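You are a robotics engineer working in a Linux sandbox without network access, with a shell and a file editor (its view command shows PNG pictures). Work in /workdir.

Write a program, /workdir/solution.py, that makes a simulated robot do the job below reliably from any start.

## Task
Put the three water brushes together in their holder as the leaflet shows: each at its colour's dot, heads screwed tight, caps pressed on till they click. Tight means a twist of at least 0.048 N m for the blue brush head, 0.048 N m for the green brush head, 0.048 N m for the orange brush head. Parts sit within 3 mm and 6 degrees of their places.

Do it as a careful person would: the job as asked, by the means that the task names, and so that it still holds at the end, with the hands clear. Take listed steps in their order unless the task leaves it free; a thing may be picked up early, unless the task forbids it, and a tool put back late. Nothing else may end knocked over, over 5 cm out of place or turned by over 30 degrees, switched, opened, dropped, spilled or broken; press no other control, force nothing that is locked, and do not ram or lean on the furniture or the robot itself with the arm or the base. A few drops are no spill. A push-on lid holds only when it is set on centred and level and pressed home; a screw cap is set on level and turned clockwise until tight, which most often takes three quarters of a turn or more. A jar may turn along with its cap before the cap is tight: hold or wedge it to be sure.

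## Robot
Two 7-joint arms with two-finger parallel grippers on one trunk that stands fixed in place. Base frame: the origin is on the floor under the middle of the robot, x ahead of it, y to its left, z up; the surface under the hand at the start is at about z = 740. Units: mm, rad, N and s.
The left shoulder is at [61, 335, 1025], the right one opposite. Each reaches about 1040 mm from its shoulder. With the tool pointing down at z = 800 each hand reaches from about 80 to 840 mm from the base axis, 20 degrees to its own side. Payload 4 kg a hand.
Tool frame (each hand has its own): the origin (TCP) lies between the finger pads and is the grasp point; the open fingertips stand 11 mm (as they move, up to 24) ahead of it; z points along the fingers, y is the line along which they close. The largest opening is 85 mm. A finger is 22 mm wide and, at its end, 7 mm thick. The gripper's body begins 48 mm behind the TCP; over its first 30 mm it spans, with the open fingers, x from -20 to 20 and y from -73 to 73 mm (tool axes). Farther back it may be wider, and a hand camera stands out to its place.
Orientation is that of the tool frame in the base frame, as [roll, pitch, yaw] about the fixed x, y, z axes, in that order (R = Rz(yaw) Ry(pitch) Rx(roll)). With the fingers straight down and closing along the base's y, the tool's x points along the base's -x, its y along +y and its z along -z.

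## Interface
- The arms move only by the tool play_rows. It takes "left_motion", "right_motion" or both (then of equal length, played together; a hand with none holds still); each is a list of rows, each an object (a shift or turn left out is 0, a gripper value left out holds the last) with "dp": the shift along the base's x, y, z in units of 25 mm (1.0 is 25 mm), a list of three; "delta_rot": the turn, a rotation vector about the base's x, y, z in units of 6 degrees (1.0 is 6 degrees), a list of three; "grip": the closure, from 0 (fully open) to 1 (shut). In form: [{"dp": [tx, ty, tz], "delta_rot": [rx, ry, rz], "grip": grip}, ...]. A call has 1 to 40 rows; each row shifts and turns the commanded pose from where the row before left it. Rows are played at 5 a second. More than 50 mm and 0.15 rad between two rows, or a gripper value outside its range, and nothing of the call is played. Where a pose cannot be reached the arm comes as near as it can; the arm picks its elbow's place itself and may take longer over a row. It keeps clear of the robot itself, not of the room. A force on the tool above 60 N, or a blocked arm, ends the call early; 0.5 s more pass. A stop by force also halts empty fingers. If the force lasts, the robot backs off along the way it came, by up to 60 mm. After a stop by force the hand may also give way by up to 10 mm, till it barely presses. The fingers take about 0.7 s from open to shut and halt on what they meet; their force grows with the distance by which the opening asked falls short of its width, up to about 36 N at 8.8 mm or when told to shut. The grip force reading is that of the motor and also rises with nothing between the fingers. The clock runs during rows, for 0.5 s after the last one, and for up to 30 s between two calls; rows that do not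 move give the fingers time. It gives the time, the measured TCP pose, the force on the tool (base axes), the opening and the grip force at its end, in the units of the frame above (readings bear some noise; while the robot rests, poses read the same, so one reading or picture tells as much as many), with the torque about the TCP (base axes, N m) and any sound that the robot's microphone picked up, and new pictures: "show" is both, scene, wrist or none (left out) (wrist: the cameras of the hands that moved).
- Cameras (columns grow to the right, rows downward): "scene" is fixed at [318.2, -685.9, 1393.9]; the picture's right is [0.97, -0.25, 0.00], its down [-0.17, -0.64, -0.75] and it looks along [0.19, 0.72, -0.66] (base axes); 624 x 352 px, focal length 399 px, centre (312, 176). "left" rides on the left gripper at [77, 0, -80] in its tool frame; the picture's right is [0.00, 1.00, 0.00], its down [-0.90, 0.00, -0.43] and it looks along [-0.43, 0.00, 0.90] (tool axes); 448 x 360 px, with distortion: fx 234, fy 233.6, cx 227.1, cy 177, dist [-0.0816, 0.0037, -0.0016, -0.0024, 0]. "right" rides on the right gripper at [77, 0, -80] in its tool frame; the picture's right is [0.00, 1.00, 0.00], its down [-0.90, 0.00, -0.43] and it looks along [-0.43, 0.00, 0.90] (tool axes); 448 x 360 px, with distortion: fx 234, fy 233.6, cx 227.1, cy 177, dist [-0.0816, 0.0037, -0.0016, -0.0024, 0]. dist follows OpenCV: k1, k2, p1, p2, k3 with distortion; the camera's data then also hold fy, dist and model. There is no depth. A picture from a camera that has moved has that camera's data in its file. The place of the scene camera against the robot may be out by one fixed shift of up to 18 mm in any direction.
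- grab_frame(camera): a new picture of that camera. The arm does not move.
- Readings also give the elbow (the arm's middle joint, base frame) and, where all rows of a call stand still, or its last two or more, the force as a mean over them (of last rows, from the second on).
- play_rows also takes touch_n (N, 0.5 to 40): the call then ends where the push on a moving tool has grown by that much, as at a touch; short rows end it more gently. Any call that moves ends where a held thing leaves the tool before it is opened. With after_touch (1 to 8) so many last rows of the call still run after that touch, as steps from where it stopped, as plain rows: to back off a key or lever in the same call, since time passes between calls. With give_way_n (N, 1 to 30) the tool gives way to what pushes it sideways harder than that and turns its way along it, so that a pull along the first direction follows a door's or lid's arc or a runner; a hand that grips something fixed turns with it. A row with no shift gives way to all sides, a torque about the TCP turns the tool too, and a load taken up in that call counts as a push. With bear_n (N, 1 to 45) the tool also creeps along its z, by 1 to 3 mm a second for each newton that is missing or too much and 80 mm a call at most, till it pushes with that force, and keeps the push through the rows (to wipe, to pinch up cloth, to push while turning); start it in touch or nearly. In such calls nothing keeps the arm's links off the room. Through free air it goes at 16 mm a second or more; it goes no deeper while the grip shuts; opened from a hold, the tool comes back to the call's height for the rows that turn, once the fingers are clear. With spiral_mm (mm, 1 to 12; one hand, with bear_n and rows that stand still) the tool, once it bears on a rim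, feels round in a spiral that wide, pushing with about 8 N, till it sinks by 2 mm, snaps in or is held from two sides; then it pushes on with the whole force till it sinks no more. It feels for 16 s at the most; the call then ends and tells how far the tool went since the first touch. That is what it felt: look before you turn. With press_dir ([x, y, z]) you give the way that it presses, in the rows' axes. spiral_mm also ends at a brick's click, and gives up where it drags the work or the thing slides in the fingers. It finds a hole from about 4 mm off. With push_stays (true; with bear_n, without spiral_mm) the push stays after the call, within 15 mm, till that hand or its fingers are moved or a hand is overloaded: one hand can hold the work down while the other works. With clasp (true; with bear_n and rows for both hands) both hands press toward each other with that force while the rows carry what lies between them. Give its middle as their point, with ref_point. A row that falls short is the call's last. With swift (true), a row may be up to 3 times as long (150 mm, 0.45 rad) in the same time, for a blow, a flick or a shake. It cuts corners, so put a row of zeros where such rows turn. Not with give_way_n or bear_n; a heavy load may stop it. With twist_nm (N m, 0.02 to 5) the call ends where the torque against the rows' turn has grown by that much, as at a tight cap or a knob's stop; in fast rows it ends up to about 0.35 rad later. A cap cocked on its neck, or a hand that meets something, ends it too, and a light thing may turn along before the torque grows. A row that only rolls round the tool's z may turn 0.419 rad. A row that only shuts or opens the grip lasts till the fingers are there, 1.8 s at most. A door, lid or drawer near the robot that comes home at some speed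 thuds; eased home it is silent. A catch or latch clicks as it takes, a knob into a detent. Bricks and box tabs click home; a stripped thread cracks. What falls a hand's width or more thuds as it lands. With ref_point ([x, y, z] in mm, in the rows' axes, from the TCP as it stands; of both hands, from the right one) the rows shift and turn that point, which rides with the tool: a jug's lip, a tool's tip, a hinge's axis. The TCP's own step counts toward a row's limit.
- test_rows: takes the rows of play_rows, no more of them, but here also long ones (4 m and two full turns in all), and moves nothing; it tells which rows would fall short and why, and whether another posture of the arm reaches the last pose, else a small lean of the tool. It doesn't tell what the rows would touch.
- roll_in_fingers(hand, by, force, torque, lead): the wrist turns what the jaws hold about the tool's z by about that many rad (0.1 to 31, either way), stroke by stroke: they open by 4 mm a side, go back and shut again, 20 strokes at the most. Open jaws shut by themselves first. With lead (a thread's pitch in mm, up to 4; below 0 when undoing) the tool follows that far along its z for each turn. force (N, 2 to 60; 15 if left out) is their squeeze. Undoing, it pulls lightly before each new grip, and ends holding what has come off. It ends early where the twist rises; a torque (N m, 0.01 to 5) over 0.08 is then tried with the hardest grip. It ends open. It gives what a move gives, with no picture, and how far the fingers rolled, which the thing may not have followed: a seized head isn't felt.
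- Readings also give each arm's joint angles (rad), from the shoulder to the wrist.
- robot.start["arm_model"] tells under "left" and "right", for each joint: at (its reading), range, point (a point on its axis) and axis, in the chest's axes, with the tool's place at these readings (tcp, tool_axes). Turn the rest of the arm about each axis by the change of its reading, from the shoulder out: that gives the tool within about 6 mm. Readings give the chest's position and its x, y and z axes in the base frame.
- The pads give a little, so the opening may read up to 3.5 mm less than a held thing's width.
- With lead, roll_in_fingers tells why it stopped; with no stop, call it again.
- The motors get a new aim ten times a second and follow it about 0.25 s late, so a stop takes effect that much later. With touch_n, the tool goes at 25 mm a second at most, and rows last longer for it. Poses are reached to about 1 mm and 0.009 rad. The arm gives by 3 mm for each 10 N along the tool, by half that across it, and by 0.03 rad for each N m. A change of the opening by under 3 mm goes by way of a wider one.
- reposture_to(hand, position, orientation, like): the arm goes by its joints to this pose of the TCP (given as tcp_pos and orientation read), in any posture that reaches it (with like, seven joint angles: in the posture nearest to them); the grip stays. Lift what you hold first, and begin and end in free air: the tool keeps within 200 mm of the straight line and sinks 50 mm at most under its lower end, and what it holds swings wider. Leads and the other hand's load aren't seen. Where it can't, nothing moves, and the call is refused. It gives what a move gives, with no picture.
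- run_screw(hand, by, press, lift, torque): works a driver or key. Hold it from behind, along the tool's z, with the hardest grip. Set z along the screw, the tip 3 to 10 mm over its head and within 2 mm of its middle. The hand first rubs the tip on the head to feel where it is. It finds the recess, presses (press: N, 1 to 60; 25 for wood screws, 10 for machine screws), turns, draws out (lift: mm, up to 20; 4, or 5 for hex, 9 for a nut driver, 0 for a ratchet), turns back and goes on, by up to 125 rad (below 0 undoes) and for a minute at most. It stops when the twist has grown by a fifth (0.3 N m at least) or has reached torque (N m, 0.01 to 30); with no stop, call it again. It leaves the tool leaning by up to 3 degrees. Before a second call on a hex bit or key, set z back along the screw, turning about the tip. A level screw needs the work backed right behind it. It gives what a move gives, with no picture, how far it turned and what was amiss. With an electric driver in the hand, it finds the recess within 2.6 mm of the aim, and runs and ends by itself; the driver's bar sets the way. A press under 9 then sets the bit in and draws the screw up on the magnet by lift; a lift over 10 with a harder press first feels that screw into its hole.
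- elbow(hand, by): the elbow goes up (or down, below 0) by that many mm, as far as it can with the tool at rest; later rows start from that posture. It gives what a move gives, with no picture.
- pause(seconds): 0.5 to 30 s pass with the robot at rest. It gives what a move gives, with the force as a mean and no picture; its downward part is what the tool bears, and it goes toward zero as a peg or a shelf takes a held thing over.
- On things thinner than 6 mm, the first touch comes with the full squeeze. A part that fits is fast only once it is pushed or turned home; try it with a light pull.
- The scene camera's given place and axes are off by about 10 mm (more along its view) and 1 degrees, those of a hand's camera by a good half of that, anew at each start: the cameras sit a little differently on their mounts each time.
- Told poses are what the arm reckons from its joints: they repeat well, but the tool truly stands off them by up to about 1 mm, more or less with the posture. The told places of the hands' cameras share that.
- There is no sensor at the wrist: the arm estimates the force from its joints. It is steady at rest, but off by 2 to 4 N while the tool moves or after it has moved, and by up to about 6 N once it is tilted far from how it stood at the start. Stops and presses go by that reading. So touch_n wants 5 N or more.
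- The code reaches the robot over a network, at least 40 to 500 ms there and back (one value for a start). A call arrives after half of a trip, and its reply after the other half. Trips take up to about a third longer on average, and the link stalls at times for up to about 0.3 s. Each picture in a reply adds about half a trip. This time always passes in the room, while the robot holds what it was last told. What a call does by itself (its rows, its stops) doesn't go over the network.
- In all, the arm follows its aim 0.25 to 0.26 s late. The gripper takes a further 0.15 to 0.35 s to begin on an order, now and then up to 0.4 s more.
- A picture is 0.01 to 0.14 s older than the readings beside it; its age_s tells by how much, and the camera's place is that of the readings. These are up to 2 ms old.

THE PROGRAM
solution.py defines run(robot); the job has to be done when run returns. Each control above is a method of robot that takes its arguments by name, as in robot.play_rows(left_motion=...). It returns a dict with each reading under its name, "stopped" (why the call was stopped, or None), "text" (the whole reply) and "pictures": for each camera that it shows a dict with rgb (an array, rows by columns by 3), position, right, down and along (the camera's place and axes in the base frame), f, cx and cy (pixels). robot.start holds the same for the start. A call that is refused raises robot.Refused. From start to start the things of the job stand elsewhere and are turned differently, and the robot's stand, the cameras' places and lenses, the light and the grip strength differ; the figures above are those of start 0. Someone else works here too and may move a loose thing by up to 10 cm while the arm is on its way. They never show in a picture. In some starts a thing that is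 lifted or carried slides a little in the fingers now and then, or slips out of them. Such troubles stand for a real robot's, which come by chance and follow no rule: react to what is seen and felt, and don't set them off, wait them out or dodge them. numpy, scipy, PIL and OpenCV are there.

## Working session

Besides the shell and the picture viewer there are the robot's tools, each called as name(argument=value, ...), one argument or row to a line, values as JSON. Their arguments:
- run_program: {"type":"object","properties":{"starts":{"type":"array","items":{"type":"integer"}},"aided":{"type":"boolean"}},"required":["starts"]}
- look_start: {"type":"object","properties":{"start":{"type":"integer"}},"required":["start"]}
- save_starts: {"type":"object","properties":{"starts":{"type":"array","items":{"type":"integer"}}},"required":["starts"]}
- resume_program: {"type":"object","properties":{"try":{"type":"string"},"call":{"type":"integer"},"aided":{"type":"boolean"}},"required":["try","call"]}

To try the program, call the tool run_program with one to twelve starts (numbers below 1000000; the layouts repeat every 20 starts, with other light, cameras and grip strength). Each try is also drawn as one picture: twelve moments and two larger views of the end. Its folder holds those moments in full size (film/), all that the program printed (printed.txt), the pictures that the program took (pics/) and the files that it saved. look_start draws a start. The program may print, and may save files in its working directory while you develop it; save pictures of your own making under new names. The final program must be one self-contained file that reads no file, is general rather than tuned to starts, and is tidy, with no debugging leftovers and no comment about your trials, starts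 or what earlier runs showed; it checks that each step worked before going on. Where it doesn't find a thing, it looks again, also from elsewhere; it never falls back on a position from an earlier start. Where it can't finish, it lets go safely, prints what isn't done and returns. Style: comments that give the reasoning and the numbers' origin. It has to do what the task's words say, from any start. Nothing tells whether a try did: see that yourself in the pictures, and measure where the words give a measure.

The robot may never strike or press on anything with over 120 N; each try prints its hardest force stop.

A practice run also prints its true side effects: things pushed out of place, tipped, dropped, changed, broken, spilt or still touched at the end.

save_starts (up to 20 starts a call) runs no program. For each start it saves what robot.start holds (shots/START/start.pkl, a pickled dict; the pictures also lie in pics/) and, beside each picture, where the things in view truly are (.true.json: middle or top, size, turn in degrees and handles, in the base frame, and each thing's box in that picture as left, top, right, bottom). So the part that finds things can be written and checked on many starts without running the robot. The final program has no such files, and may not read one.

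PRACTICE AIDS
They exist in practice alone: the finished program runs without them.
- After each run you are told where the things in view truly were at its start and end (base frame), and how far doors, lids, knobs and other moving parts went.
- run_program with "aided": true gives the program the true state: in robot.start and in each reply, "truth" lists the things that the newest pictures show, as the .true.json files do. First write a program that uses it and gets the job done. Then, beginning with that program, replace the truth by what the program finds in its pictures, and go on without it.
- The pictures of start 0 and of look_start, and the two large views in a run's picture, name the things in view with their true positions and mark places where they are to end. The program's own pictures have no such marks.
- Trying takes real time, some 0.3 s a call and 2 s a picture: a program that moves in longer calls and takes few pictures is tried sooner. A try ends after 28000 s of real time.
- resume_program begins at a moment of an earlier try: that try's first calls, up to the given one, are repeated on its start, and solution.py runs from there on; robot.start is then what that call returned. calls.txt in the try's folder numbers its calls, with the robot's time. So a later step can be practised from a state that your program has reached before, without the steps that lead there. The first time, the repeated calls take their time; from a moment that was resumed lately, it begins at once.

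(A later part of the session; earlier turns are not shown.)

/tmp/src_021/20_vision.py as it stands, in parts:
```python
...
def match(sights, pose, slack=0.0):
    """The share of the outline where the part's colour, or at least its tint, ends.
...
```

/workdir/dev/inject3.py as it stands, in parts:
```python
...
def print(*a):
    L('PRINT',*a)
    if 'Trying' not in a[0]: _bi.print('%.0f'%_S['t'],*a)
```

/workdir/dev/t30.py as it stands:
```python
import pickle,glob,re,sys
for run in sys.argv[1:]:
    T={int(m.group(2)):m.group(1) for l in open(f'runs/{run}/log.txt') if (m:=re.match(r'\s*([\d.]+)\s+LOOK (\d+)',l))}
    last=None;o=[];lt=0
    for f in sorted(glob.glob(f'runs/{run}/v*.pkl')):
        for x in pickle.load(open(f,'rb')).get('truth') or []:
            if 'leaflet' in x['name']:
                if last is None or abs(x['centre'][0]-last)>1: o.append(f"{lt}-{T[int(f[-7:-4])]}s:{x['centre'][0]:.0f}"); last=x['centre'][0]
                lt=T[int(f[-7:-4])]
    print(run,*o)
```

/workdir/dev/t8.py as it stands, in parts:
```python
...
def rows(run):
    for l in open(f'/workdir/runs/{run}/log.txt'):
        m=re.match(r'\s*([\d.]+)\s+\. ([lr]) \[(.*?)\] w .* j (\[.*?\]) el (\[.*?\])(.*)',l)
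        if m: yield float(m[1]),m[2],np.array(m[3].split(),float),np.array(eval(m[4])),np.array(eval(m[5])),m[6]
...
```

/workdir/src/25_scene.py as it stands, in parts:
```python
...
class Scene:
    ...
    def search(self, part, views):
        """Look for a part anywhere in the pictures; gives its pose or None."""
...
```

run_program(
  starts=[60,61,63,66,68,69],
  aided=true,
)

```text
start 60: the program ran to its end; ended at 2077 s after 1316 calls; force stops 0; side effects: none; picture: runs/022_start60/film.png
truly, at the start (base frame, mm): blue brush barrel middle [514.0, 210.0, 764.0], turned -90.0 degrees; green brush barrel middle [514.0, 280.0, 764.0], turned -90.0 degrees; orange brush barrel middle [514.0, 140.0, 764.0], turned -90.0 degrees; blue brush head middle [425.0, -373.0, 784.0], turned 124.0 degrees; blue brush cap middle [480.0, -232.0, 779.0], turned -74.0 degrees; green brush head middle [465.0, -200.0, 784.0], turned -90.0 degrees; green brush cap middle [536.0, -347.0, 779.0], turned 142.0 degrees; orange brush head middle [441.0, -305.0, 784.0], turned 77.0 degrees; orange brush cap middle [642.0, -192.0, 779.0], turned 71.0 degrees; brush holder middle [535.0, -30.0, 775.0], turned -90.0 degrees; drawing board middle [510.0, -30.0, 757.0], turned -90.0 degrees; water brush leaflet middle [813.0, -35.0, 873.0], turned -90.0 degrees; yellow painting shirt middle [789.0, 331.0, 778.0], its own corners (two of the hem, then the upper outer ends) [[812.0, 361.0, 745.0], [802.0, 303.0, 745.0], [821.0, 237.0, 745.0], [746.0, 382.0, 745.0]], the middle of its top edge [785.0, 296.0, 804.0], 17% lying open; washing basket middle [795.0, 320.0, 770.0], turned -90.0 degrees
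truly, at the end (base frame, mm): blue brush barrel middle [536.0, 31.0, 815.0], turned -90.0 degrees; green brush barrel middle [535.0, -29.0, 815.0], turned -91.0 degrees; orange brush barrel middle [535.0, -90.0, 815.0], turned 89.0 degrees; blue brush head middle [536.0, 31.0, 882.0], turned -37.0 degrees; blue brush cap middle [536.0, 31.0, 895.0], turned -64.0 degrees; green brush head middle [535.0, -29.0, 882.0], turned -121.0 degrees; green brush cap middle [696.0, 133.0, 747.0], turned 43.0 degrees; orange brush head middle [535.0, -90.0, 882.0], turned 160.0 degrees; orange brush cap middle [535.0, -90.0, 895.0], turned 20.0 degrees; brush holder middle [535.0, -29.0, 775.0], turned -90.0 degrees; drawing board middle [510.0, -30.0, 757.0], turned -90.0 degrees; water brush leaflet middle [813.0, -35.0, 873.0], turned -90.0 degrees
2077 Not done: green cap.

start 61: the program ran to its end; ended at 1947 s after 1287 calls; force stops 0; side effects: none; picture: runs/022_start61/film.png
truly, at the start (base frame, mm): blue brush barrel middle [464.0, 160.0, 764.0], turned -90.0 degrees; green brush barrel middle [464.0, 230.0, 764.0], turned -90.0 degrees; orange brush barrel middle [464.0, 90.0, 764.0], turned -90.0 degrees; blue brush head middle [370.0, -367.0, 784.0], turned -143.0 degrees; blue brush cap middle [463.0, -329.0, 779.0], turned 23.0 degrees; green brush head middle [343.0, -194.0, 784.0], turned -151.0 degrees; green brush cap middle [400.0, -398.0, 779.0], turned 79.0 degrees; orange brush head middle [351.0, -298.0, 784.0], turned 131.0 degrees; orange brush cap middle [510.0, -280.0, 779.0], turned 14.0 degrees; brush holder middle [485.0, -80.0, 775.0], turned -90.0 degrees; drawing board middle [460.0, -80.0, 757.0],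 turned -90.0 degrees; water brush leaflet middle [755.0, -80.0, 873.0], turned -90.0 degrees
truly, at the end (base frame, mm): blue brush barrel middle [484.0, -19.0, 815.0], turned -90.0 degrees; green brush barrel middle [485.0, -80.0, 815.0], turned -90.0 degrees; orange brush barrel middle [485.0, -139.0, 815.0], turned -92.0 degrees; blue brush head middle [484.0, -19.0, 882.0], turned -122.0 degrees; blue brush cap middle [647.0, 89.0, 747.0], turned -9.0 degrees; green brush head middle [485.0, -80.0, 882.0], turned 163.0 degrees; green brush cap middle [485.0, -80.0, 895.0], turned 136.0 degrees; orange brush head middle [485.0, -139.0, 882.0], turned 86.0 degrees; orange brush cap middle [485.0, -139.0, 895.0], turned 24.0 degrees; brush holder middle [484.0, -79.0, 775.0], turned -90.0 degrees; drawing board middle [460.0, -80.0, 757.0], turned -90.0 degrees; water brush leaflet middle [755.0, -80.0, 873.0], turned -90.0 degrees
1947 Not done: blue cap.

start 63: the program ran to its end; ended at 1292 s after 621 calls; force stops 0; side effects: none; picture: runs/022_start63/film.png
truly, at the start (base frame, mm): blue brush barrel middle [465.0, 260.0, 764.0], turned -90.0 degrees; green brush barrel middle [465.0, 330.0, 764.0], turned -90.0 degrees; orange brush barrel middle [465.0, 190.0, 764.0], turned -90.0 degrees; blue brush head middle [384.0, -352.0, 784.0], turned 115.0 degrees; blue brush cap middle [553.0, -206.0, 779.0], turned -77.0 degrees; green brush head middle [366.0, -161.0, 784.0], turned -17.0 degrees; green brush cap middle [537.0, -335.0, 779.0], turned -121.0 degrees; orange brush head middle [443.0, -272.0, 784.0], turned 95.0 degrees; orange brush cap middle [566.0, -125.0, 779.0], turned -136.0 degrees; brush holder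 middle [485.0, 20.0, 775.0], turned -90.0 degrees; drawing board middle [460.0, 20.0, 757.0], turned -90.0 degrees; blue painting shirt middle [750.0, -341.0, 778.0], its own corners (two of the hem, then the upper outer ends) [[728.0, -371.0, 745.0], [738.0, -313.0, 745.0], [718.0, -246.0, 745.0], [794.0, -391.0, 745.0]], the middle of its top edge [755.0, -306.0, 804.0], 18% lying open; water brush leaflet middle [771.0, 23.0, 873.0], turned -90.0 degrees; washing basket middle [745.0, -330.0, 770.0], turned -90.0 degrees; yellow painting shirt middle [740.0, 381.0, 778.0], its own corners (two of the hem, then the upper outer ends) [[762.0, 411.0, 745.0], [752.0, 353.0, 745.0], [772.0, 286.0, 745.0], [696.0, 431.0, 745.0]], the middle of its top edge [735.0, 346.0, 804.0], 17% lying open; washing basket middle [745.0, 370.0, 770.0], turned -90.0 degrees
truly, at the end (base frame, mm): blue brush barrel middle [486.0, 80.0, 815.0], turned -90.0 degrees; green brush barrel middle [485.0, 20.0, 815.0], turned -90.0 degrees; orange brush barrel middle [485.0, -40.0, 815.0], turned -90.0 degrees; blue brush head middle [486.0, 80.0, 882.0], turned -159.0 degrees; blue brush cap middle [486.0, 80.0, 895.0], turned 144.0 degrees; green brush head middle [485.0, 20.0, 882.0], turned -10.0 degrees; green brush cap middle [485.0, 20.0, 895.0], turned 11.0 degrees; orange brush head middle [485.0, -40.0, 882.0], turned 100.0 degrees; orange brush cap middle [485.0, -40.0, 895.0], turned 142.0 degrees; brush holder middle [485.0, 20.0, 775.0], turned -90.0 degrees; drawing board middle [460.0, 20.0, 757.0], turned -90.0 degrees; water brush leaflet middle [771.0, 23.0, 873.0], turned -90.0 degrees
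1292 All three brushes are put together.

start 66: the program ran to its end; ended at 1358 s after 860 calls; force stops 0; side effects: none; picture: runs/022_start66/film.png
truly, at the start (base frame, mm): blue brush barrel middle [464.0, 210.0, 764.0], turned -90.0 degrees; green brush barrel middle [464.0, 280.0, 764.0], turned -90.0 degrees; orange brush barrel middle [464.0, 140.0, 764.0], turned -90.0 degrees; blue brush head middle [371.0, -326.0, 784.0], turned 177.0 degrees; blue brush cap middle [515.0, -270.0, 779.0], turned -90.0 degrees; green brush head middle [367.0, -178.0, 784.0], turned -89.0 degrees; green brush cap middle [489.0, -437.0, 761.0], turned 141.0 degrees; orange brush head middle [470.0, -276.0, 784.0], turned 41.0 degrees; orange brush cap middle [559.0, -199.0, 779.0], turned -45.0 degrees; brush holder middle [485.0, -30.0, 775.0], turned -90.0 degrees; drawing board middle [460.0, -30.0, 757.0], turned -90.0 degrees; water brush leaflet middle [748.0, -27.0, 873.0], turned -90.0 degrees; blue painting shirt middle [751.0, -391.0, 778.0], its own corners (two of the hem, then the upper outer ends) [[728.0, -421.0, 745.0], [738.0, -362.0, 745.0], [719.0, -296.0, 745.0], [794.0, -441.0, 745.0]], the middle of its top edge [755.0, -356.0, 804.0], 18% lying open; washing basket middle [745.0, -380.0, 770.0], turned -90.0 degrees
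truly, at the end (base frame, mm): blue brush barrel middle [486.0, 30.0, 815.0], turned -90.0 degrees; green brush barrel middle [485.0, -31.0, 815.0], turned -90.0 degrees; orange brush barrel middle [485.0, -90.0, 815.0], turned -91.0 degrees; blue brush head middle [486.0, 30.0, 882.0], turned 175.0 degrees; blue brush cap middle [486.0, 30.0, 895.0], turned -131.0 degrees; green brush head middle [485.0, -31.0, 882.0], turned -82.0 degrees; green brush cap middle [485.0, -31.0, 895.0], turned 178.0 degrees; orange brush head middle [485.0, -90.0, 882.0], turned -94.0 degrees; orange brush cap middle [485.0, -90.0, 895.0], turned -131.0 degrees; brush holder middle [485.0, -30.0, 775.0], turned -90.0 degrees; drawing board middle [460.0, -30.0, 757.0], turned -90.0 degrees; water brush leaflet middle [755.0, -26.0, 873.0], turned -88.0 degrees
1358 All three brushes are put together.

start 68: the program ran to its end; ended at 1183 s after 628 calls; force stops 0; side effects: none; picture: runs/022_start68/film.png
truly, at the start (base frame, mm): blue brush barrel middle [464.0, 160.0, 764.0], turned -90.0 degrees; green brush barrel middle [464.0, 230.0, 764.0], turned -90.0 degrees; orange brush barrel middle [464.0, 90.0, 764.0], turned -90.0 degrees; blue brush head middle [354.0, -375.0, 784.0], turned -142.0 degrees; blue brush cap middle [483.0, -344.0, 779.0], turned 21.0 degrees; green brush head middle [427.0, -144.0, 784.0], turned -154.0 degrees; green brush cap middle [560.0, -380.0, 779.0], turned -105.0 degrees; orange brush head middle [379.0, -273.0, 784.0], turned -9.0 degrees; orange brush cap middle [487.0, -229.0, 779.0], turned -179.0 degrees; blue painting shirt middle [751.0, -441.0, 778.0], its own corners (two of the hem, then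 the upper outer ends) [[728.0, -471.0, 745.0], [738.0, -412.0, 745.0], [719.0, -346.0, 745.0], [794.0, -491.0, 745.0]], the middle of its top edge [755.0, -406.0, 804.0], 18% lying open; washing basket middle [745.0, -430.0, 770.0], turned -90.0 degrees; brush holder middle [485.0, -80.0, 775.0], turned -90.0 degrees; drawing board middle [460.0, -80.0, 757.0], turned -90.0 degrees; water brush leaflet middle [755.0, -80.0, 873.0], turned -90.0 degrees
truly, at the end (base frame, mm): blue brush barrel middle [486.0, -20.0, 815.0], turned -90.0 degrees; green brush barrel middle [485.0, -80.0, 815.0], turned -89.0 degrees; orange brush barrel middle [485.0, -140.0, 815.0], turned -90.0 degrees; blue brush head middle [486.0, -20.0, 882.0], turned -91.0 degrees; blue brush cap middle [486.0, -20.0, 895.0], turned 145.0 degrees; green brush head middle [485.0, -80.0, 882.0], turned 149.0 degrees; green brush cap middle [485.0, -80.0, 895.0], turned 10.0 degrees; orange brush head middle [485.0, -140.0, 882.0], turned -13.0 degrees; orange brush cap middle [485.0, -140.0, 895.0], turned -26.0 degrees; brush holder middle [485.0, -80.0, 775.0], turned -90.0 degrees; drawing board middle [460.0, -80.0, 757.0], turned -90.0 degrees; water brush leaflet middle [755.0, -80.0, 873.0], turned -90.0 degrees
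1183 All three brushes are put together.

start 69: the program ran to its end; ended at 1283 s after 655 calls; force stops 0; side effects: none; picture: runs/022_start69/film.png
truly, at the start (base frame, mm): blue brush barrel middle [464.0, 310.0, 764.0], turned -90.0 degrees; green brush barrel middle [464.0, 380.0, 764.0], turned -90.0 degrees; orange brush barrel middle [464.0, 240.0, 764.0], turned -90.0 degrees; blue brush head middle [329.0, -216.0, 784.0], turned 7.0 degrees; blue brush cap middle [515.0, -170.0, 779.0], turned -90.0 degrees; green brush head middle [361.0, -6.0, 784.0], turned 109.0 degrees; green brush cap middle [434.0, -263.0, 779.0], turned -66.0 degrees; orange brush head middle [318.0, -120.0, 784.0], turned 105.0 degrees; orange brush cap middle [452.0, -102.0, 779.0], turned 162.0 degrees; brush holder middle [485.0, 70.0, 775.0], turned -90.0 degrees; drawing board middle [460.0, 70.0, 757.0], turned -90.0 degrees; water brush leaflet middle [755.0, 70.0, 873.0], turned -90.0 degrees; yellow painting shirt middle [739.0, 431.0, 778.0], its own corners (two of the hem, then the upper outer ends) [[762.0, 461.0, 745.0], [752.0, 403.0, 745.0], [771.0, 337.0, 745.0], [696.0, 482.0, 745.0]], the middle of its top edge [735.0, 396.0, 804.0], 17% lying open; washing basket middle [745.0, 420.0, 770.0], turned -90.0 degrees
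truly, at the end (base frame, mm): blue brush barrel middle [486.0, 129.0, 815.0], turned -89.0 degrees; green brush barrel middle [485.0, 70.0, 815.0], turned -90.0 degrees; orange brush barrel middle [485.0, 10.0, 815.0], turned -89.0 degrees; blue brush head middle [486.0, 129.0, 882.0], turned 19.0 degrees; blue brush cap middle [486.0, 129.0, 895.0], turned 78.0 degrees; green brush head middle [485.0, 70.0, 882.0], turned -51.0 degrees; green brush cap middle [485.0, 70.0, 895.0], turned -36.0 degrees; orange brush head middle [485.0, 10.0, 882.0], turned -170.0 degrees; orange brush cap middle [485.0, 10.0, 895.0], turned 159.0 degrees; brush holder middle [485.0, 70.0, 775.0], turned -90.0 degrees; drawing board middle [460.0, 70.0, 757.0], turned -90.0 degrees; water brush leaflet middle [755.0, 70.0, 873.0], turned -90.0 degrees
1283 All three brushes are put together.
```

```bash
cd /workdir; python3 dev/t30.py 022_start60 022_start61 022_start63 022_start66 022_start68 022_start69; for d in runs/022*; do echo == $d; grep -E "PRINT|INJECT" $d/log.txt | sed 's/  */ /g; s/PRINT Trying again: //' | cut -c1-100 | grep -v "slipped\.$" | uniq -f1 | tr '\n' ';' | cut -c1-1100; echo; done
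```

```text
022_start60 0-7.4s:813
022_start61 0-7.7s:755
022_start63 0-9.3s:771
022_start66 0-8.6s:748 1235.9-1255.9s:755
022_start68 0-7.7s:755
022_start69 0-7.7s:755
== runs/022_start60
 116.6 INJECT drop orange barrel -45 -19; 230.5 INJECT drop green barrel 47 13; 310.1 the green barrel has slid in the fingers.; 360.9 the green barrel lies on another side than it seemed to.; 731.2 INJECT drop blue head -58 -12; 966.0 INJECT drop orange cap 160 137;1005.0 the orange cap is not where it was.;1163.0 INJECT drop green cap 172 139;1198.6 no grip on the green cap was found.;1564.7 INJECT drop blue cap -56 -15;1702.1 the right arm did not get where it was sent.;1749.1 no grip on the green cap was found.;2077.1 PRINT Not done: green cap.;

== runs/022_start61
 262.3 INJECT drop orange head -51 -7; 490.0 INJECT drop green head 160 -149; 841.9 INJECT drop orange cap 161 162; 868.4 the orange cap is not where it was.; 989.2 the left arm was stopped on its way.;1161.0 INJECT drop green cap 161 -117;1291.1 INJECT drop blue cap 169 163;1331.7 no grip on the blue cap was found.;1947.2 PRINT Not done: blue cap.;

== runs/022_start63
 769.8 INJECT drop orange cap -53 -34; 905.4 INJECT drop green cap 158 -48;1136.5 INJECT drop blue cap -55 -7;1291.7 PRINT All three brushes are put together.;

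== runs/022_start66
 235.4 INJECT drop orange head 159 -109; 300.9 the way to the orange head has changed.; 345.1 the left arm did not get where it was sent.; 829.9 INJECT drop orange cap -53 -37; 882.6 the orange cap slipped out of the fingers.;1084.6 INJECT drop green cap -57 -54;1247.8 INJECT drop blue cap 169 -83;1358.1 PRINT All three brushes are put together.;

== runs/022_start68
 752.3 INJECT drop orange cap -53 -49; 937.0 INJECT drop green cap -57 -3;1070.9 INJECT drop blue cap 57 -50;1183.3 PRINT All three brushes are put together.;

== runs/022_start69
 413.3 INJECT drop green head 158 -110; 772.3 INJECT drop orange cap 163 88; 990.8 INJECT drop green cap -49 35;1129.0 INJECT drop blue cap 170 99;1154.1 the blue cap is not where it was.;1283.2 PRINT All three brushes are put together.;
```

```bash
cd /workdir; awk '$1>=975 && $1<=995' runs/022_start61/log.txt | sed 's/  */ /g' | cut -c1-330 | tail -14; echo; awk '$1>=335 && $1<=346' runs/022_start66/log.txt | sed 's/  */ /g' | cut -c1-300 | tail -8; echo;  awk '$1>=1690 && $1<=1703' runs/022_start60/log.txt | sed 's/  */ /g' | cut -c1-300 | tail -6
```

```text
 978.4 . l [534.7 94.2 850.9 25.2 -2. ] w 30.4 F [0.5, -0.7, -0.1] j [15, 42, -21, 86, 19, 54, 113] el [331, 263, 1339]
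 979.7 . l [535.8 94.4 850.4 45.9 6.4] w 30.4 F [-0.2, -1.4, 0.6] j [11, 44, -20, 82, 9, 58, 103] el [346, 278, 1329]
 981.0 . l [536.7 95.1 850. 66.8 15.2] w 30.4 F [0.0, -1.1, -3.2] j [7, 44, -19, 84, -3, 54, 95] el [348, 303, 1330]
 982.3 . l [537.2 95.6 850.4 80.3 21.1] w 30.4 F [0.6, -1.3, -2.8] j [2, 42, -20, 90, -10, 47, 90] el [342, 327, 1337]
 983.5 . l [537.3 95. 849.1 94.1 27. ] w 30.4 F [0.2, -0.5, -2.4] j [-3, 41, -23, 98, -19, 36, 87] el [333, 351, 1344]
 984.6 . l [537.7 95.7 849.2 107.9 32.4] w 30.4 F [0.9, -0.7, -2.2] j [-9, 40, -28, 107, -28, 22, 86] el [324, 378, 1349]
 985.4 . l [539. 95.7 849.1 114.9 35.4] w 30.4 F [1.3, -0.3, -2.6] j [-13, 41, -34, 112, -33, 13, 87] el [323, 398, 1346]
 987.4 . l [538.5 95.3 848.9 114.9 35.5] w 30.4 F [1.8, 0.2, -1.1] j [-3, 37, -19, 112, -60, 20, 111] el [312, 349, 1361] left hand out of reach, approached as far as the arm can: row 1
 989.2 . l [536.5 88.3 854.7 126.1 40.6] w 30.4 F [1.9, -2.0, -0.5] j [-27, 53, -62, 121, -65, -19, 116] el [352, 489, 1283] the left upper arm leant on something, up to 66 N hardest press of base, trunk or arm so far: 65 N stops so far: 1 stopped in row 2 (left hand): the arm was blocked (upper arm on something outside); the co
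 989.2 PRINT Trying again: the left arm was stopped on its way.
 989.2 advance orange cap 
 989.2 check_mouth orange cap 
 989.2 unwind left 
 994.4 . l [537.8 90.3 855.2 126.2 40.6] w 30.4 F [0.0, -2.3, -1.3] j [-11, 39, -33, 121, 40, -9, 2] el [314, 386, 1355] the left upper arm leant on something, up to 10 N hardest press of base, trunk or arm so far: 65 N stops so far: 1

 345.1 PRINT Trying again: the left arm did not get where it was sent.
 345.1 put_down left [stand,lay] 
 345.1 NOREACH [[ 369.6 -229.3 865.9 329. -38.6],[ 317.3 -140.5 865.9 330. -50.1],[ 317.3 -140.5 844.9 330. -50.1],[ 317.3 -140.5 774.9 330. -50.1]]
 345.1 NOREACH [[ 369.6 -229.3 865.7 329. -38.6],[ 317.3 -140.5 844.9 -30. -50.1],[ 317.3 -140.5 844.9 -30. -50.1],[ 317.3 -140.5 774.9 -30. -50.1]]
 345.1 NOREACH [[ 369.6 -229.3 865.9 329. -38.6],[ 314.5 -150.7 865.9 360. -50.1],[ 314.5 -150.7 844.9 360. -50.1],[ 314.5 -150.7 774.9 360. -50.1]]
 345.1 NOREACH [[ 369.6 -229.3 865.7 329. -38.6],[ 314.5 -150.7 844.9 0. -50.1],[ 314.5 -150.7 844.9 0. -50.1],[ 314.5 -150.7 774.9 0. -50.1]]
 345.1 NOREACH [[ 369.6 -229.3 865.9 329. -38.6],[ 317.3 -160.8 865.9 390. -50.1],[ 317.3 -160.8 844.9 390. -50.1],[ 317.3 -160.8 774.9 390. -50.1]]
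 345.1 NOREACH [[ 369.6 -229.3 865.7 329. -38.6],[ 317.3 -160.8 844.9 30. -50.1],[ 317.3 -160.8 844.9 30. -50.1],[ 317.3 -160.8 774.9 30. -50.1]]

1701.0 . r [672.1 139.8 935.1 -21.3 -25.2] w 85.1 F [-0.8, -1.2, -1.8] j [46, 75, -15, 1, 38, 93, 116] el [344, -41, 1137] right hand out of reach, approached as far as the arm can: row 6 (row 6: joint 4 at its end (1 is at the shoulder); short by 21.0 mm and 0.0 rad)
1702.1 . r [671.2 139. 945.1 -21.2 -25.4] w 85.1 F [0.3, -0.5, -2.2] j [46, 74, -14, 2, 37, 93, 116] el [343, -43, 1146] right hand out of reach, approached as far as the arm can: row 1 (row 1: joint 4 at its end (1 is at the shoulder); short by 9.0 mm and 0.0 rad)
1702.1 PRINT Trying again: the right arm did not get where it was sent.
1702.1 advance green cap 
1702.1 find [green cap] 
1702.1 park right 
```

```bash
cd /workdir; for r in 012 013 014 015 016 017 018 019 020 021 022; do n=$(ls -d runs/${r}_* 2>/dev/null | wc -l); echo "$r: $n starts, leant: $(grep -l 'leant' runs/${r}_*/log.txt 2>/dev/null | tr '\n' ' ')"; done; awk '$1>=960 && $1<=979' runs/022_start61/log.txt | sed 's/  */ /g' | cut -c1-200 | tail -14
python3 - <<'E'
import glob,re
import numpy as np
# how near the left elbow comes to the wall, and the wrist's bend, in natural runs
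for d in sorted(glob.glob('runs/020_*')+glob.glob('runs/015_*')):
    hy=None; rows=[]
    for l in open(d+'/log.txt'):
        m=re.search(r'CAL left .*?\] \[\s*([\d.-]+)\s+([\d.-]+)',l)
        if m: hy=float(m.group(2))
        m=re.search(r'\. l .* j \[(.*?)\] el \[(.*?)\]',l)
        if m: rows.append(list(map(int,m.group(1).split(',')))+list(map(int,m.group(2).split(','))))
    r=np.array(rows); print(d[5:],hy,'min gap %.0f'%(hy+605-55-r[:,8].max()),'min j6',r[:,5].min(),'max step',np.diff(r[:,8]).max())
E
```

```text
012: 10 starts, leant: 
013: 4 starts, leant: 
014: 4 starts, leant: runs/014_start19/log.txt 
015: 12 starts, leant: 
016: 10 starts, leant: 
017: 12 starts, leant: 
018: 12 starts, leant: runs/018_start90/log.txt 
019: 10 starts, leant: runs/019_start93/log.txt 
020: 12 starts, leant: 
021: 8 starts, leant: 
022: 6 starts, leant: runs/022_start61/log.txt 
 968.2 . l [532.2 93. 917.2 -30.1 -25.3] w 85.1 F [0.4, -2.6, -1.2] j [-1, 28, -38, 109, 39, 27, 149] el [257, 342, 1396]
 969.4 . l [531.2 93.6 884.6 -30. -25.2] w 85.1 F [0.4, -2.0, -0.9] j [3, 31, -32, 111, 43, 21, 145] el [272, 325, 1389]
 970.5 . l [531.8 93.6 853.5 -30. -25.2] w 85.1 F [1.1, -0.2, -1.2] j [8, 33, -24, 113, 48, 15, 139] el [286, 304, 1379]
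 970.5 LOOK 64
 970.5 CONF orange cap ([552.8, 88.1, 764.3], 149, 90.0) ([554.0, 86.0, 765.0], -120.0, 90, 756.0) m 0.92 r 0.71
 970.5 NOREACH [[531.8 93.6 891.3 -30. -25.2],[538.8 96.5 891.3 509.2 50. ],[538.8 96.5 848.1 509.2 50. ],[538.8 96.5 783.1 509.2 50. ],[538.8 96.5 866.3 509.2 50. ],[504. 78.5 866.3 600. -40. ],[504.
 970.5 NOREACH [[531.8 93.6 891.3 -30. -25.2],[538.8 96.5 891.3 509.2 50. ],[538.8 96.5 848.1 509.2 50. ],[538.8 96.5 783.1 509.2 50. ],[538.8 96.5 866.3 509.2 50. ],[504. 78.5 866.3 240. -40. ],[504.
 970.5 NOREACH [[531.8 93.6 853.5 -30. -25.2],[538.8 96.5 848.1 149.2 50. ],[538.8 96.5 848.1 149.2 50. ],[538.8 96.5 783.1 149.2 50. ],[538.8 96.5 866.3 149.2 50. ],[504. 78.5 866.3 600. -40. ],[504.
 970.5 approach Plan(1.23 left [538.8 96.5 783.1 149.2 50. ] 30.0 stand [504. 78.5 794.6 240. -40. ]) orange cap 
 970.5 NOREACH [[531.8 93.6 891.3 -30. -25.2],[538.8 96.5 891.3 509.2 50. ],[538.8 96.5 848.1 509.2 50. ],[538.8 96.5 783.1 509.2 50. ]]
 974.5 . l [531.8 93.6 853.5 -29.9 -25.2] w 30.4 F [0.9, -1.9, -1.4] j [8, 33, -24, 113, 48, 15, 139] el [286, 304, 1379]
 975.6 . l [532.5 93.8 852. -16.2 -19.6] w 30.4 F [0.2, -0.4, -0.5] j [13, 34, -22, 107, 40, 27, 133] el [289, 282, 1374]
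 977.0 . l [533.3 93.8 852. 4.4 -10.6] w 30.4 F [0.8, -1.9, 0.1] j [16, 38, -22, 96, 29, 43, 123] el [309, 266, 1358]
 978.4 . l [534.7 94.2 850.9 25.2 -2. ] w 30.4 F [0.5, -0.7, -0.1] j [15, 42, -21, 86, 19, 54, 113] el [331, 263, 1339]
015_start40 -30.2 min gap 120 min j6 -2 max step 293
015_start43 20.9 min gap 94 min j6 14 max step 210
015_start45 -30.5 min gap 116 min j6 18 max step 185
015_start46 -30.2 min gap 141 min j6 17 max step 229
015_start49 69.2 min gap 121 min j6 23 max step 243
015_start50 119.1 min gap 151 min j6 28 max step 240
015_start53 -30.7 min gap 134 min j6 19 max step 247
015_start54 -79.8 min gap 117 min j6 21 max step 243
015_start55 -79.9 min gap 96 min j6 -37 max step 194
015_start57 119.9 min gap 183 min j6 13 max step 314
015_start58 -29.7 min gap 115 min j6 13 max step 180
015_start59 -81.5 min gap 122 min j6 18 max step 238
020_start100 -29.8 min gap 109 min j6 -1 max step 297
020_start101 -80.3 min gap 138 min j6 17 max step 178
020_start102 -29.6 min gap 89 min j6 18 max step 295
020_start103 22.1 min gap 94 min j6 16 max step 199
020_start104 69.5 min gap 142 min j6 0 max step 228
020_start105 -30.1 min gap 118 min j6 12 max step 182
020_start106 -30.0 min gap 134 min j6 18 max step 245
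020_start107 -29.8 min gap 121 min j6 -2 max step 258
020_start108 -80.1 min gap 140 min j6 18 max step 176
020_start109 70.0 min gap 111 min j6 29 max step 216
020_start110 119.9 min gap 165 min j6 18 max step 226
020_start111 119.8 min gap 124 min j6 21 max step 228
```

```bash
cd /workdir; cat > dev/t32.py <<'E'
import glob,re,sys
import numpy as np
for d in sorted(sum((glob.glob(f'runs/{r}_*') for r in sys.argv[1:]),[])):
    hy=None; ctx=''; prev=None; o=[]
    for l in open(d+'/log.txt'):
        m=re.search(r'CAL left .*?\] \[\s*([\d.-]+)\s+([\d.-]+)',l)
        if m: hy=float(m.group(2))
        m=re.match(r'\s*([\d.]+)\s+(find|approach|mount|put_down|check_mouth|park|inspect|learn_camera|unwind)',l)
        if m: ctx=m.group(2)
        m=re.match(r'\s*([\d.]+)\s+\. l \[(.*?)\].* j \[(.*?)\] el \[(.*?)\]',l)
        if m:
            j=list(map(int,m.group(3).split(','))); e=list(map(int,m.group(4).split(','))); st=np.array(m.group(2).split(),float)
            if j[5]<8 and (prev is None or prev[0][5]>=8): o.append(f"{m.group(1)} {ctx} yaw{st[3]:.0f} t{st[4]:.0f} j6 {prev[0][5]}>{j[5]} el {prev[1][1]}>{e[1]} gap {(hy or 0)+550-e[1]:.0f}")
            prev=(j,e)
    if o: print(d[5:],*o,sep=' | ')
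E
python3 dev/t32.py 015 020; echo; python3 dev/t32.py 019 021 022 | cut -c1-420; for r in 018_start90 019_start93; do grep -B4 -m1 leant runs/$r/log.txt | sed 's/  */ /g' | cut -c1-230; echo; done
```

```text
015_start40 | 150.7 mount yaw-0 t-50 j6 20>6 el 109>9 gap 511
015_start55 | 127.1 put_down yaw135 t30 j6 19>7 el 296>284 gap 186 | 154.4 unwind yaw152 t30 j6 35>7 el 320>300 gap 170
020_start100 | 145.8 mount yaw0 t-50 j6 21>7 el 109>10 gap 510
020_start104 | 7.2 park yaw-16 t-30 j6 39>5 el 334>188 gap 362
020_start107 | 160.3 mount yaw0 t-50 j6 8>3 el 10>-12 gap 532

019_start80 | 174.3 approach yaw160 t26 j6 32>3 el 77>228 gap 293 | 470.6 approach yaw140 t34 j6 9>5 el 196>391 gap 130 | 1214.3 approach yaw182 t30 j6 20>6 el 253>159 gap 362
019_start92 | 220.5 mount yaw0 t-50 j6 32>-17 el 298>41 gap 580
019_start93 | 654.2 approach yaw167 t28 j6 28>-1 el 142>215 gap 306 | 667.2 inspect yaw118 t35 j6 13>4 el 526>463 gap 58
019_start95 | 112.0 put_down yaw150 t30 j6 20>6 el 256>217 gap 253 | 122.0 put_down yaw150 t30 j6 24>7 el 122>212 gap 258 | 146.1 approach yaw150 t30 j6 21>-2 el 296>247 gap 223 | 659.9 put_down yaw300 t-40 j6 17>-12 el 162>250 gap 220
021_start60 | 369.9 mount yaw131 t40 j6 25>7 el 356>351 gap 169 | 373.0 mount yaw175 t40 j6 10>-9 el 233>92 gap 428 | 454.0 approach yaw125 t31 j6 15>-1 el 308>259 gap 261
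021_start61 | 304.6 put_down yaw300 t-40 j6 13>-26 el 219>306 gap 166 | 652.5 put_down yaw149 t40 j6 55>-8 el -50>56 gap 416 | 1163.0 inspect yaw295 t-36 j6 11>-11 el 231>285 gap 187
021_start64 | 617.1 approach yaw501 t32 j6 24>-12 el 313>238 gap 383
021_start65 | 257.4 mount yaw155 t35 j6 17>4 el 132>66 gap 454
021_start66 | 291.0 approach yaw116 t38 j6 18>5 el 244>178 gap 341 | 1021.4 put_down yaw180 t30 j6 12>3 el 160>198 gap 321
022_start60 | 1035.8 approach yaw172 t35 j6 49>5 el 103>191 gap 329
022_start61 | 297.0 put_down yaw300 t-40 j6 11>-24 el 229>293 gap 179 | 989.2 approach yaw126 t41 j6 20>-19 el 349>489 gap -17 | 1053.2 approach yaw129 t32 j6 14>6 el 361>357 gap 115
022_start66 | 319.9 approach yaw121 t38 j6 18>4 el 228>161 gap 358 | 876.5 put_down yaw660 t-40 j6 23>-11 el 246>291 gap 228 | 1150.8 put_down yaw660 t-40 j6 13>-16 el 266>239 gap 280
022_start68 | 816.4 put_down yaw287 t-42 j6 28>-5 el 231>278 gap 193
022_start69 | 818.6 approach yaw181 t30 j6 10>3 el 178>162 gap 457 | 1198.6 approach yaw161 t40 j6 12>-14 el 163>274 gap 345
 392.7 . r [ 332.9 155.2 864.7 -125. 30.6] w 29.6 F [0.7, -1.6, -0.6] j [66, 31, 5, 113, 12, 6, -19] el [153, -135, 1386]
 394.6 . r [ 338.3 160.5 850.7 -144.1 40.2] w 29.6 F [0.7, -0.7, -0.6] j [99, 41, 39, 118, -4, -4, -36] el [22, -56, 1342]
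 394.6 LOOK 50
 394.6 CONF blue barrel ([350.8, 170.8, 764.3], -145, 90.0) ([350.0, 171.0, 766.0], -118.0, 90, 758.0) m 0.88 r 0.00
 396.1 . r [ 338.7 159.9 850.7 -144.4 40.2] w 29.6 F [0.9, -1.4, -0.8] j [100, 41, 39, 118, -4, -4, -36] el [21, -56, 1342] the right forearm leant on something, up to 13 N

 649.1 approach Plan(1.07 left [496.5 163.5 782.7 30. 50. ] 30.0 mount [465. 30.9 835.2 -0.1 -40. ]) blue barrel 
 649.1 NOREACH [[464.8 144.7 850.4 210.2 20.4],[496.5 163.5 847.7 390. 50. ],[496.5 163.5 847.7 390. 50. ],[496.5 163.5 782.7 390. 50. ]]
 654.2 . l [472.6 149.9 849.3 166.6 27.5] w 29.9 F [0.8, 0.4, 0.2] j [42, 25, 17, 130, 24, -1, -39] el [198, 215, 1406]
 656.3 . l [480. 153.2 849.7 131.1 33.3] w 29.9 F [1.2, -0.8, 0.9] j [-8, 30, -23, 130, 69, -10, -31] el [262, 366, 1392]
 659.2 . l [482.4 154.7 849.3 118.3 35.3] w 29.9 F [0.5, 0.0, 1.9] j [-38, 48, -62, 125, 76, 13, -15] el [300, 526, 1310] the left upper arm leant on something, up to 28 N stops so far: 1 stopped in row 2 (left hand): the arm was 
```

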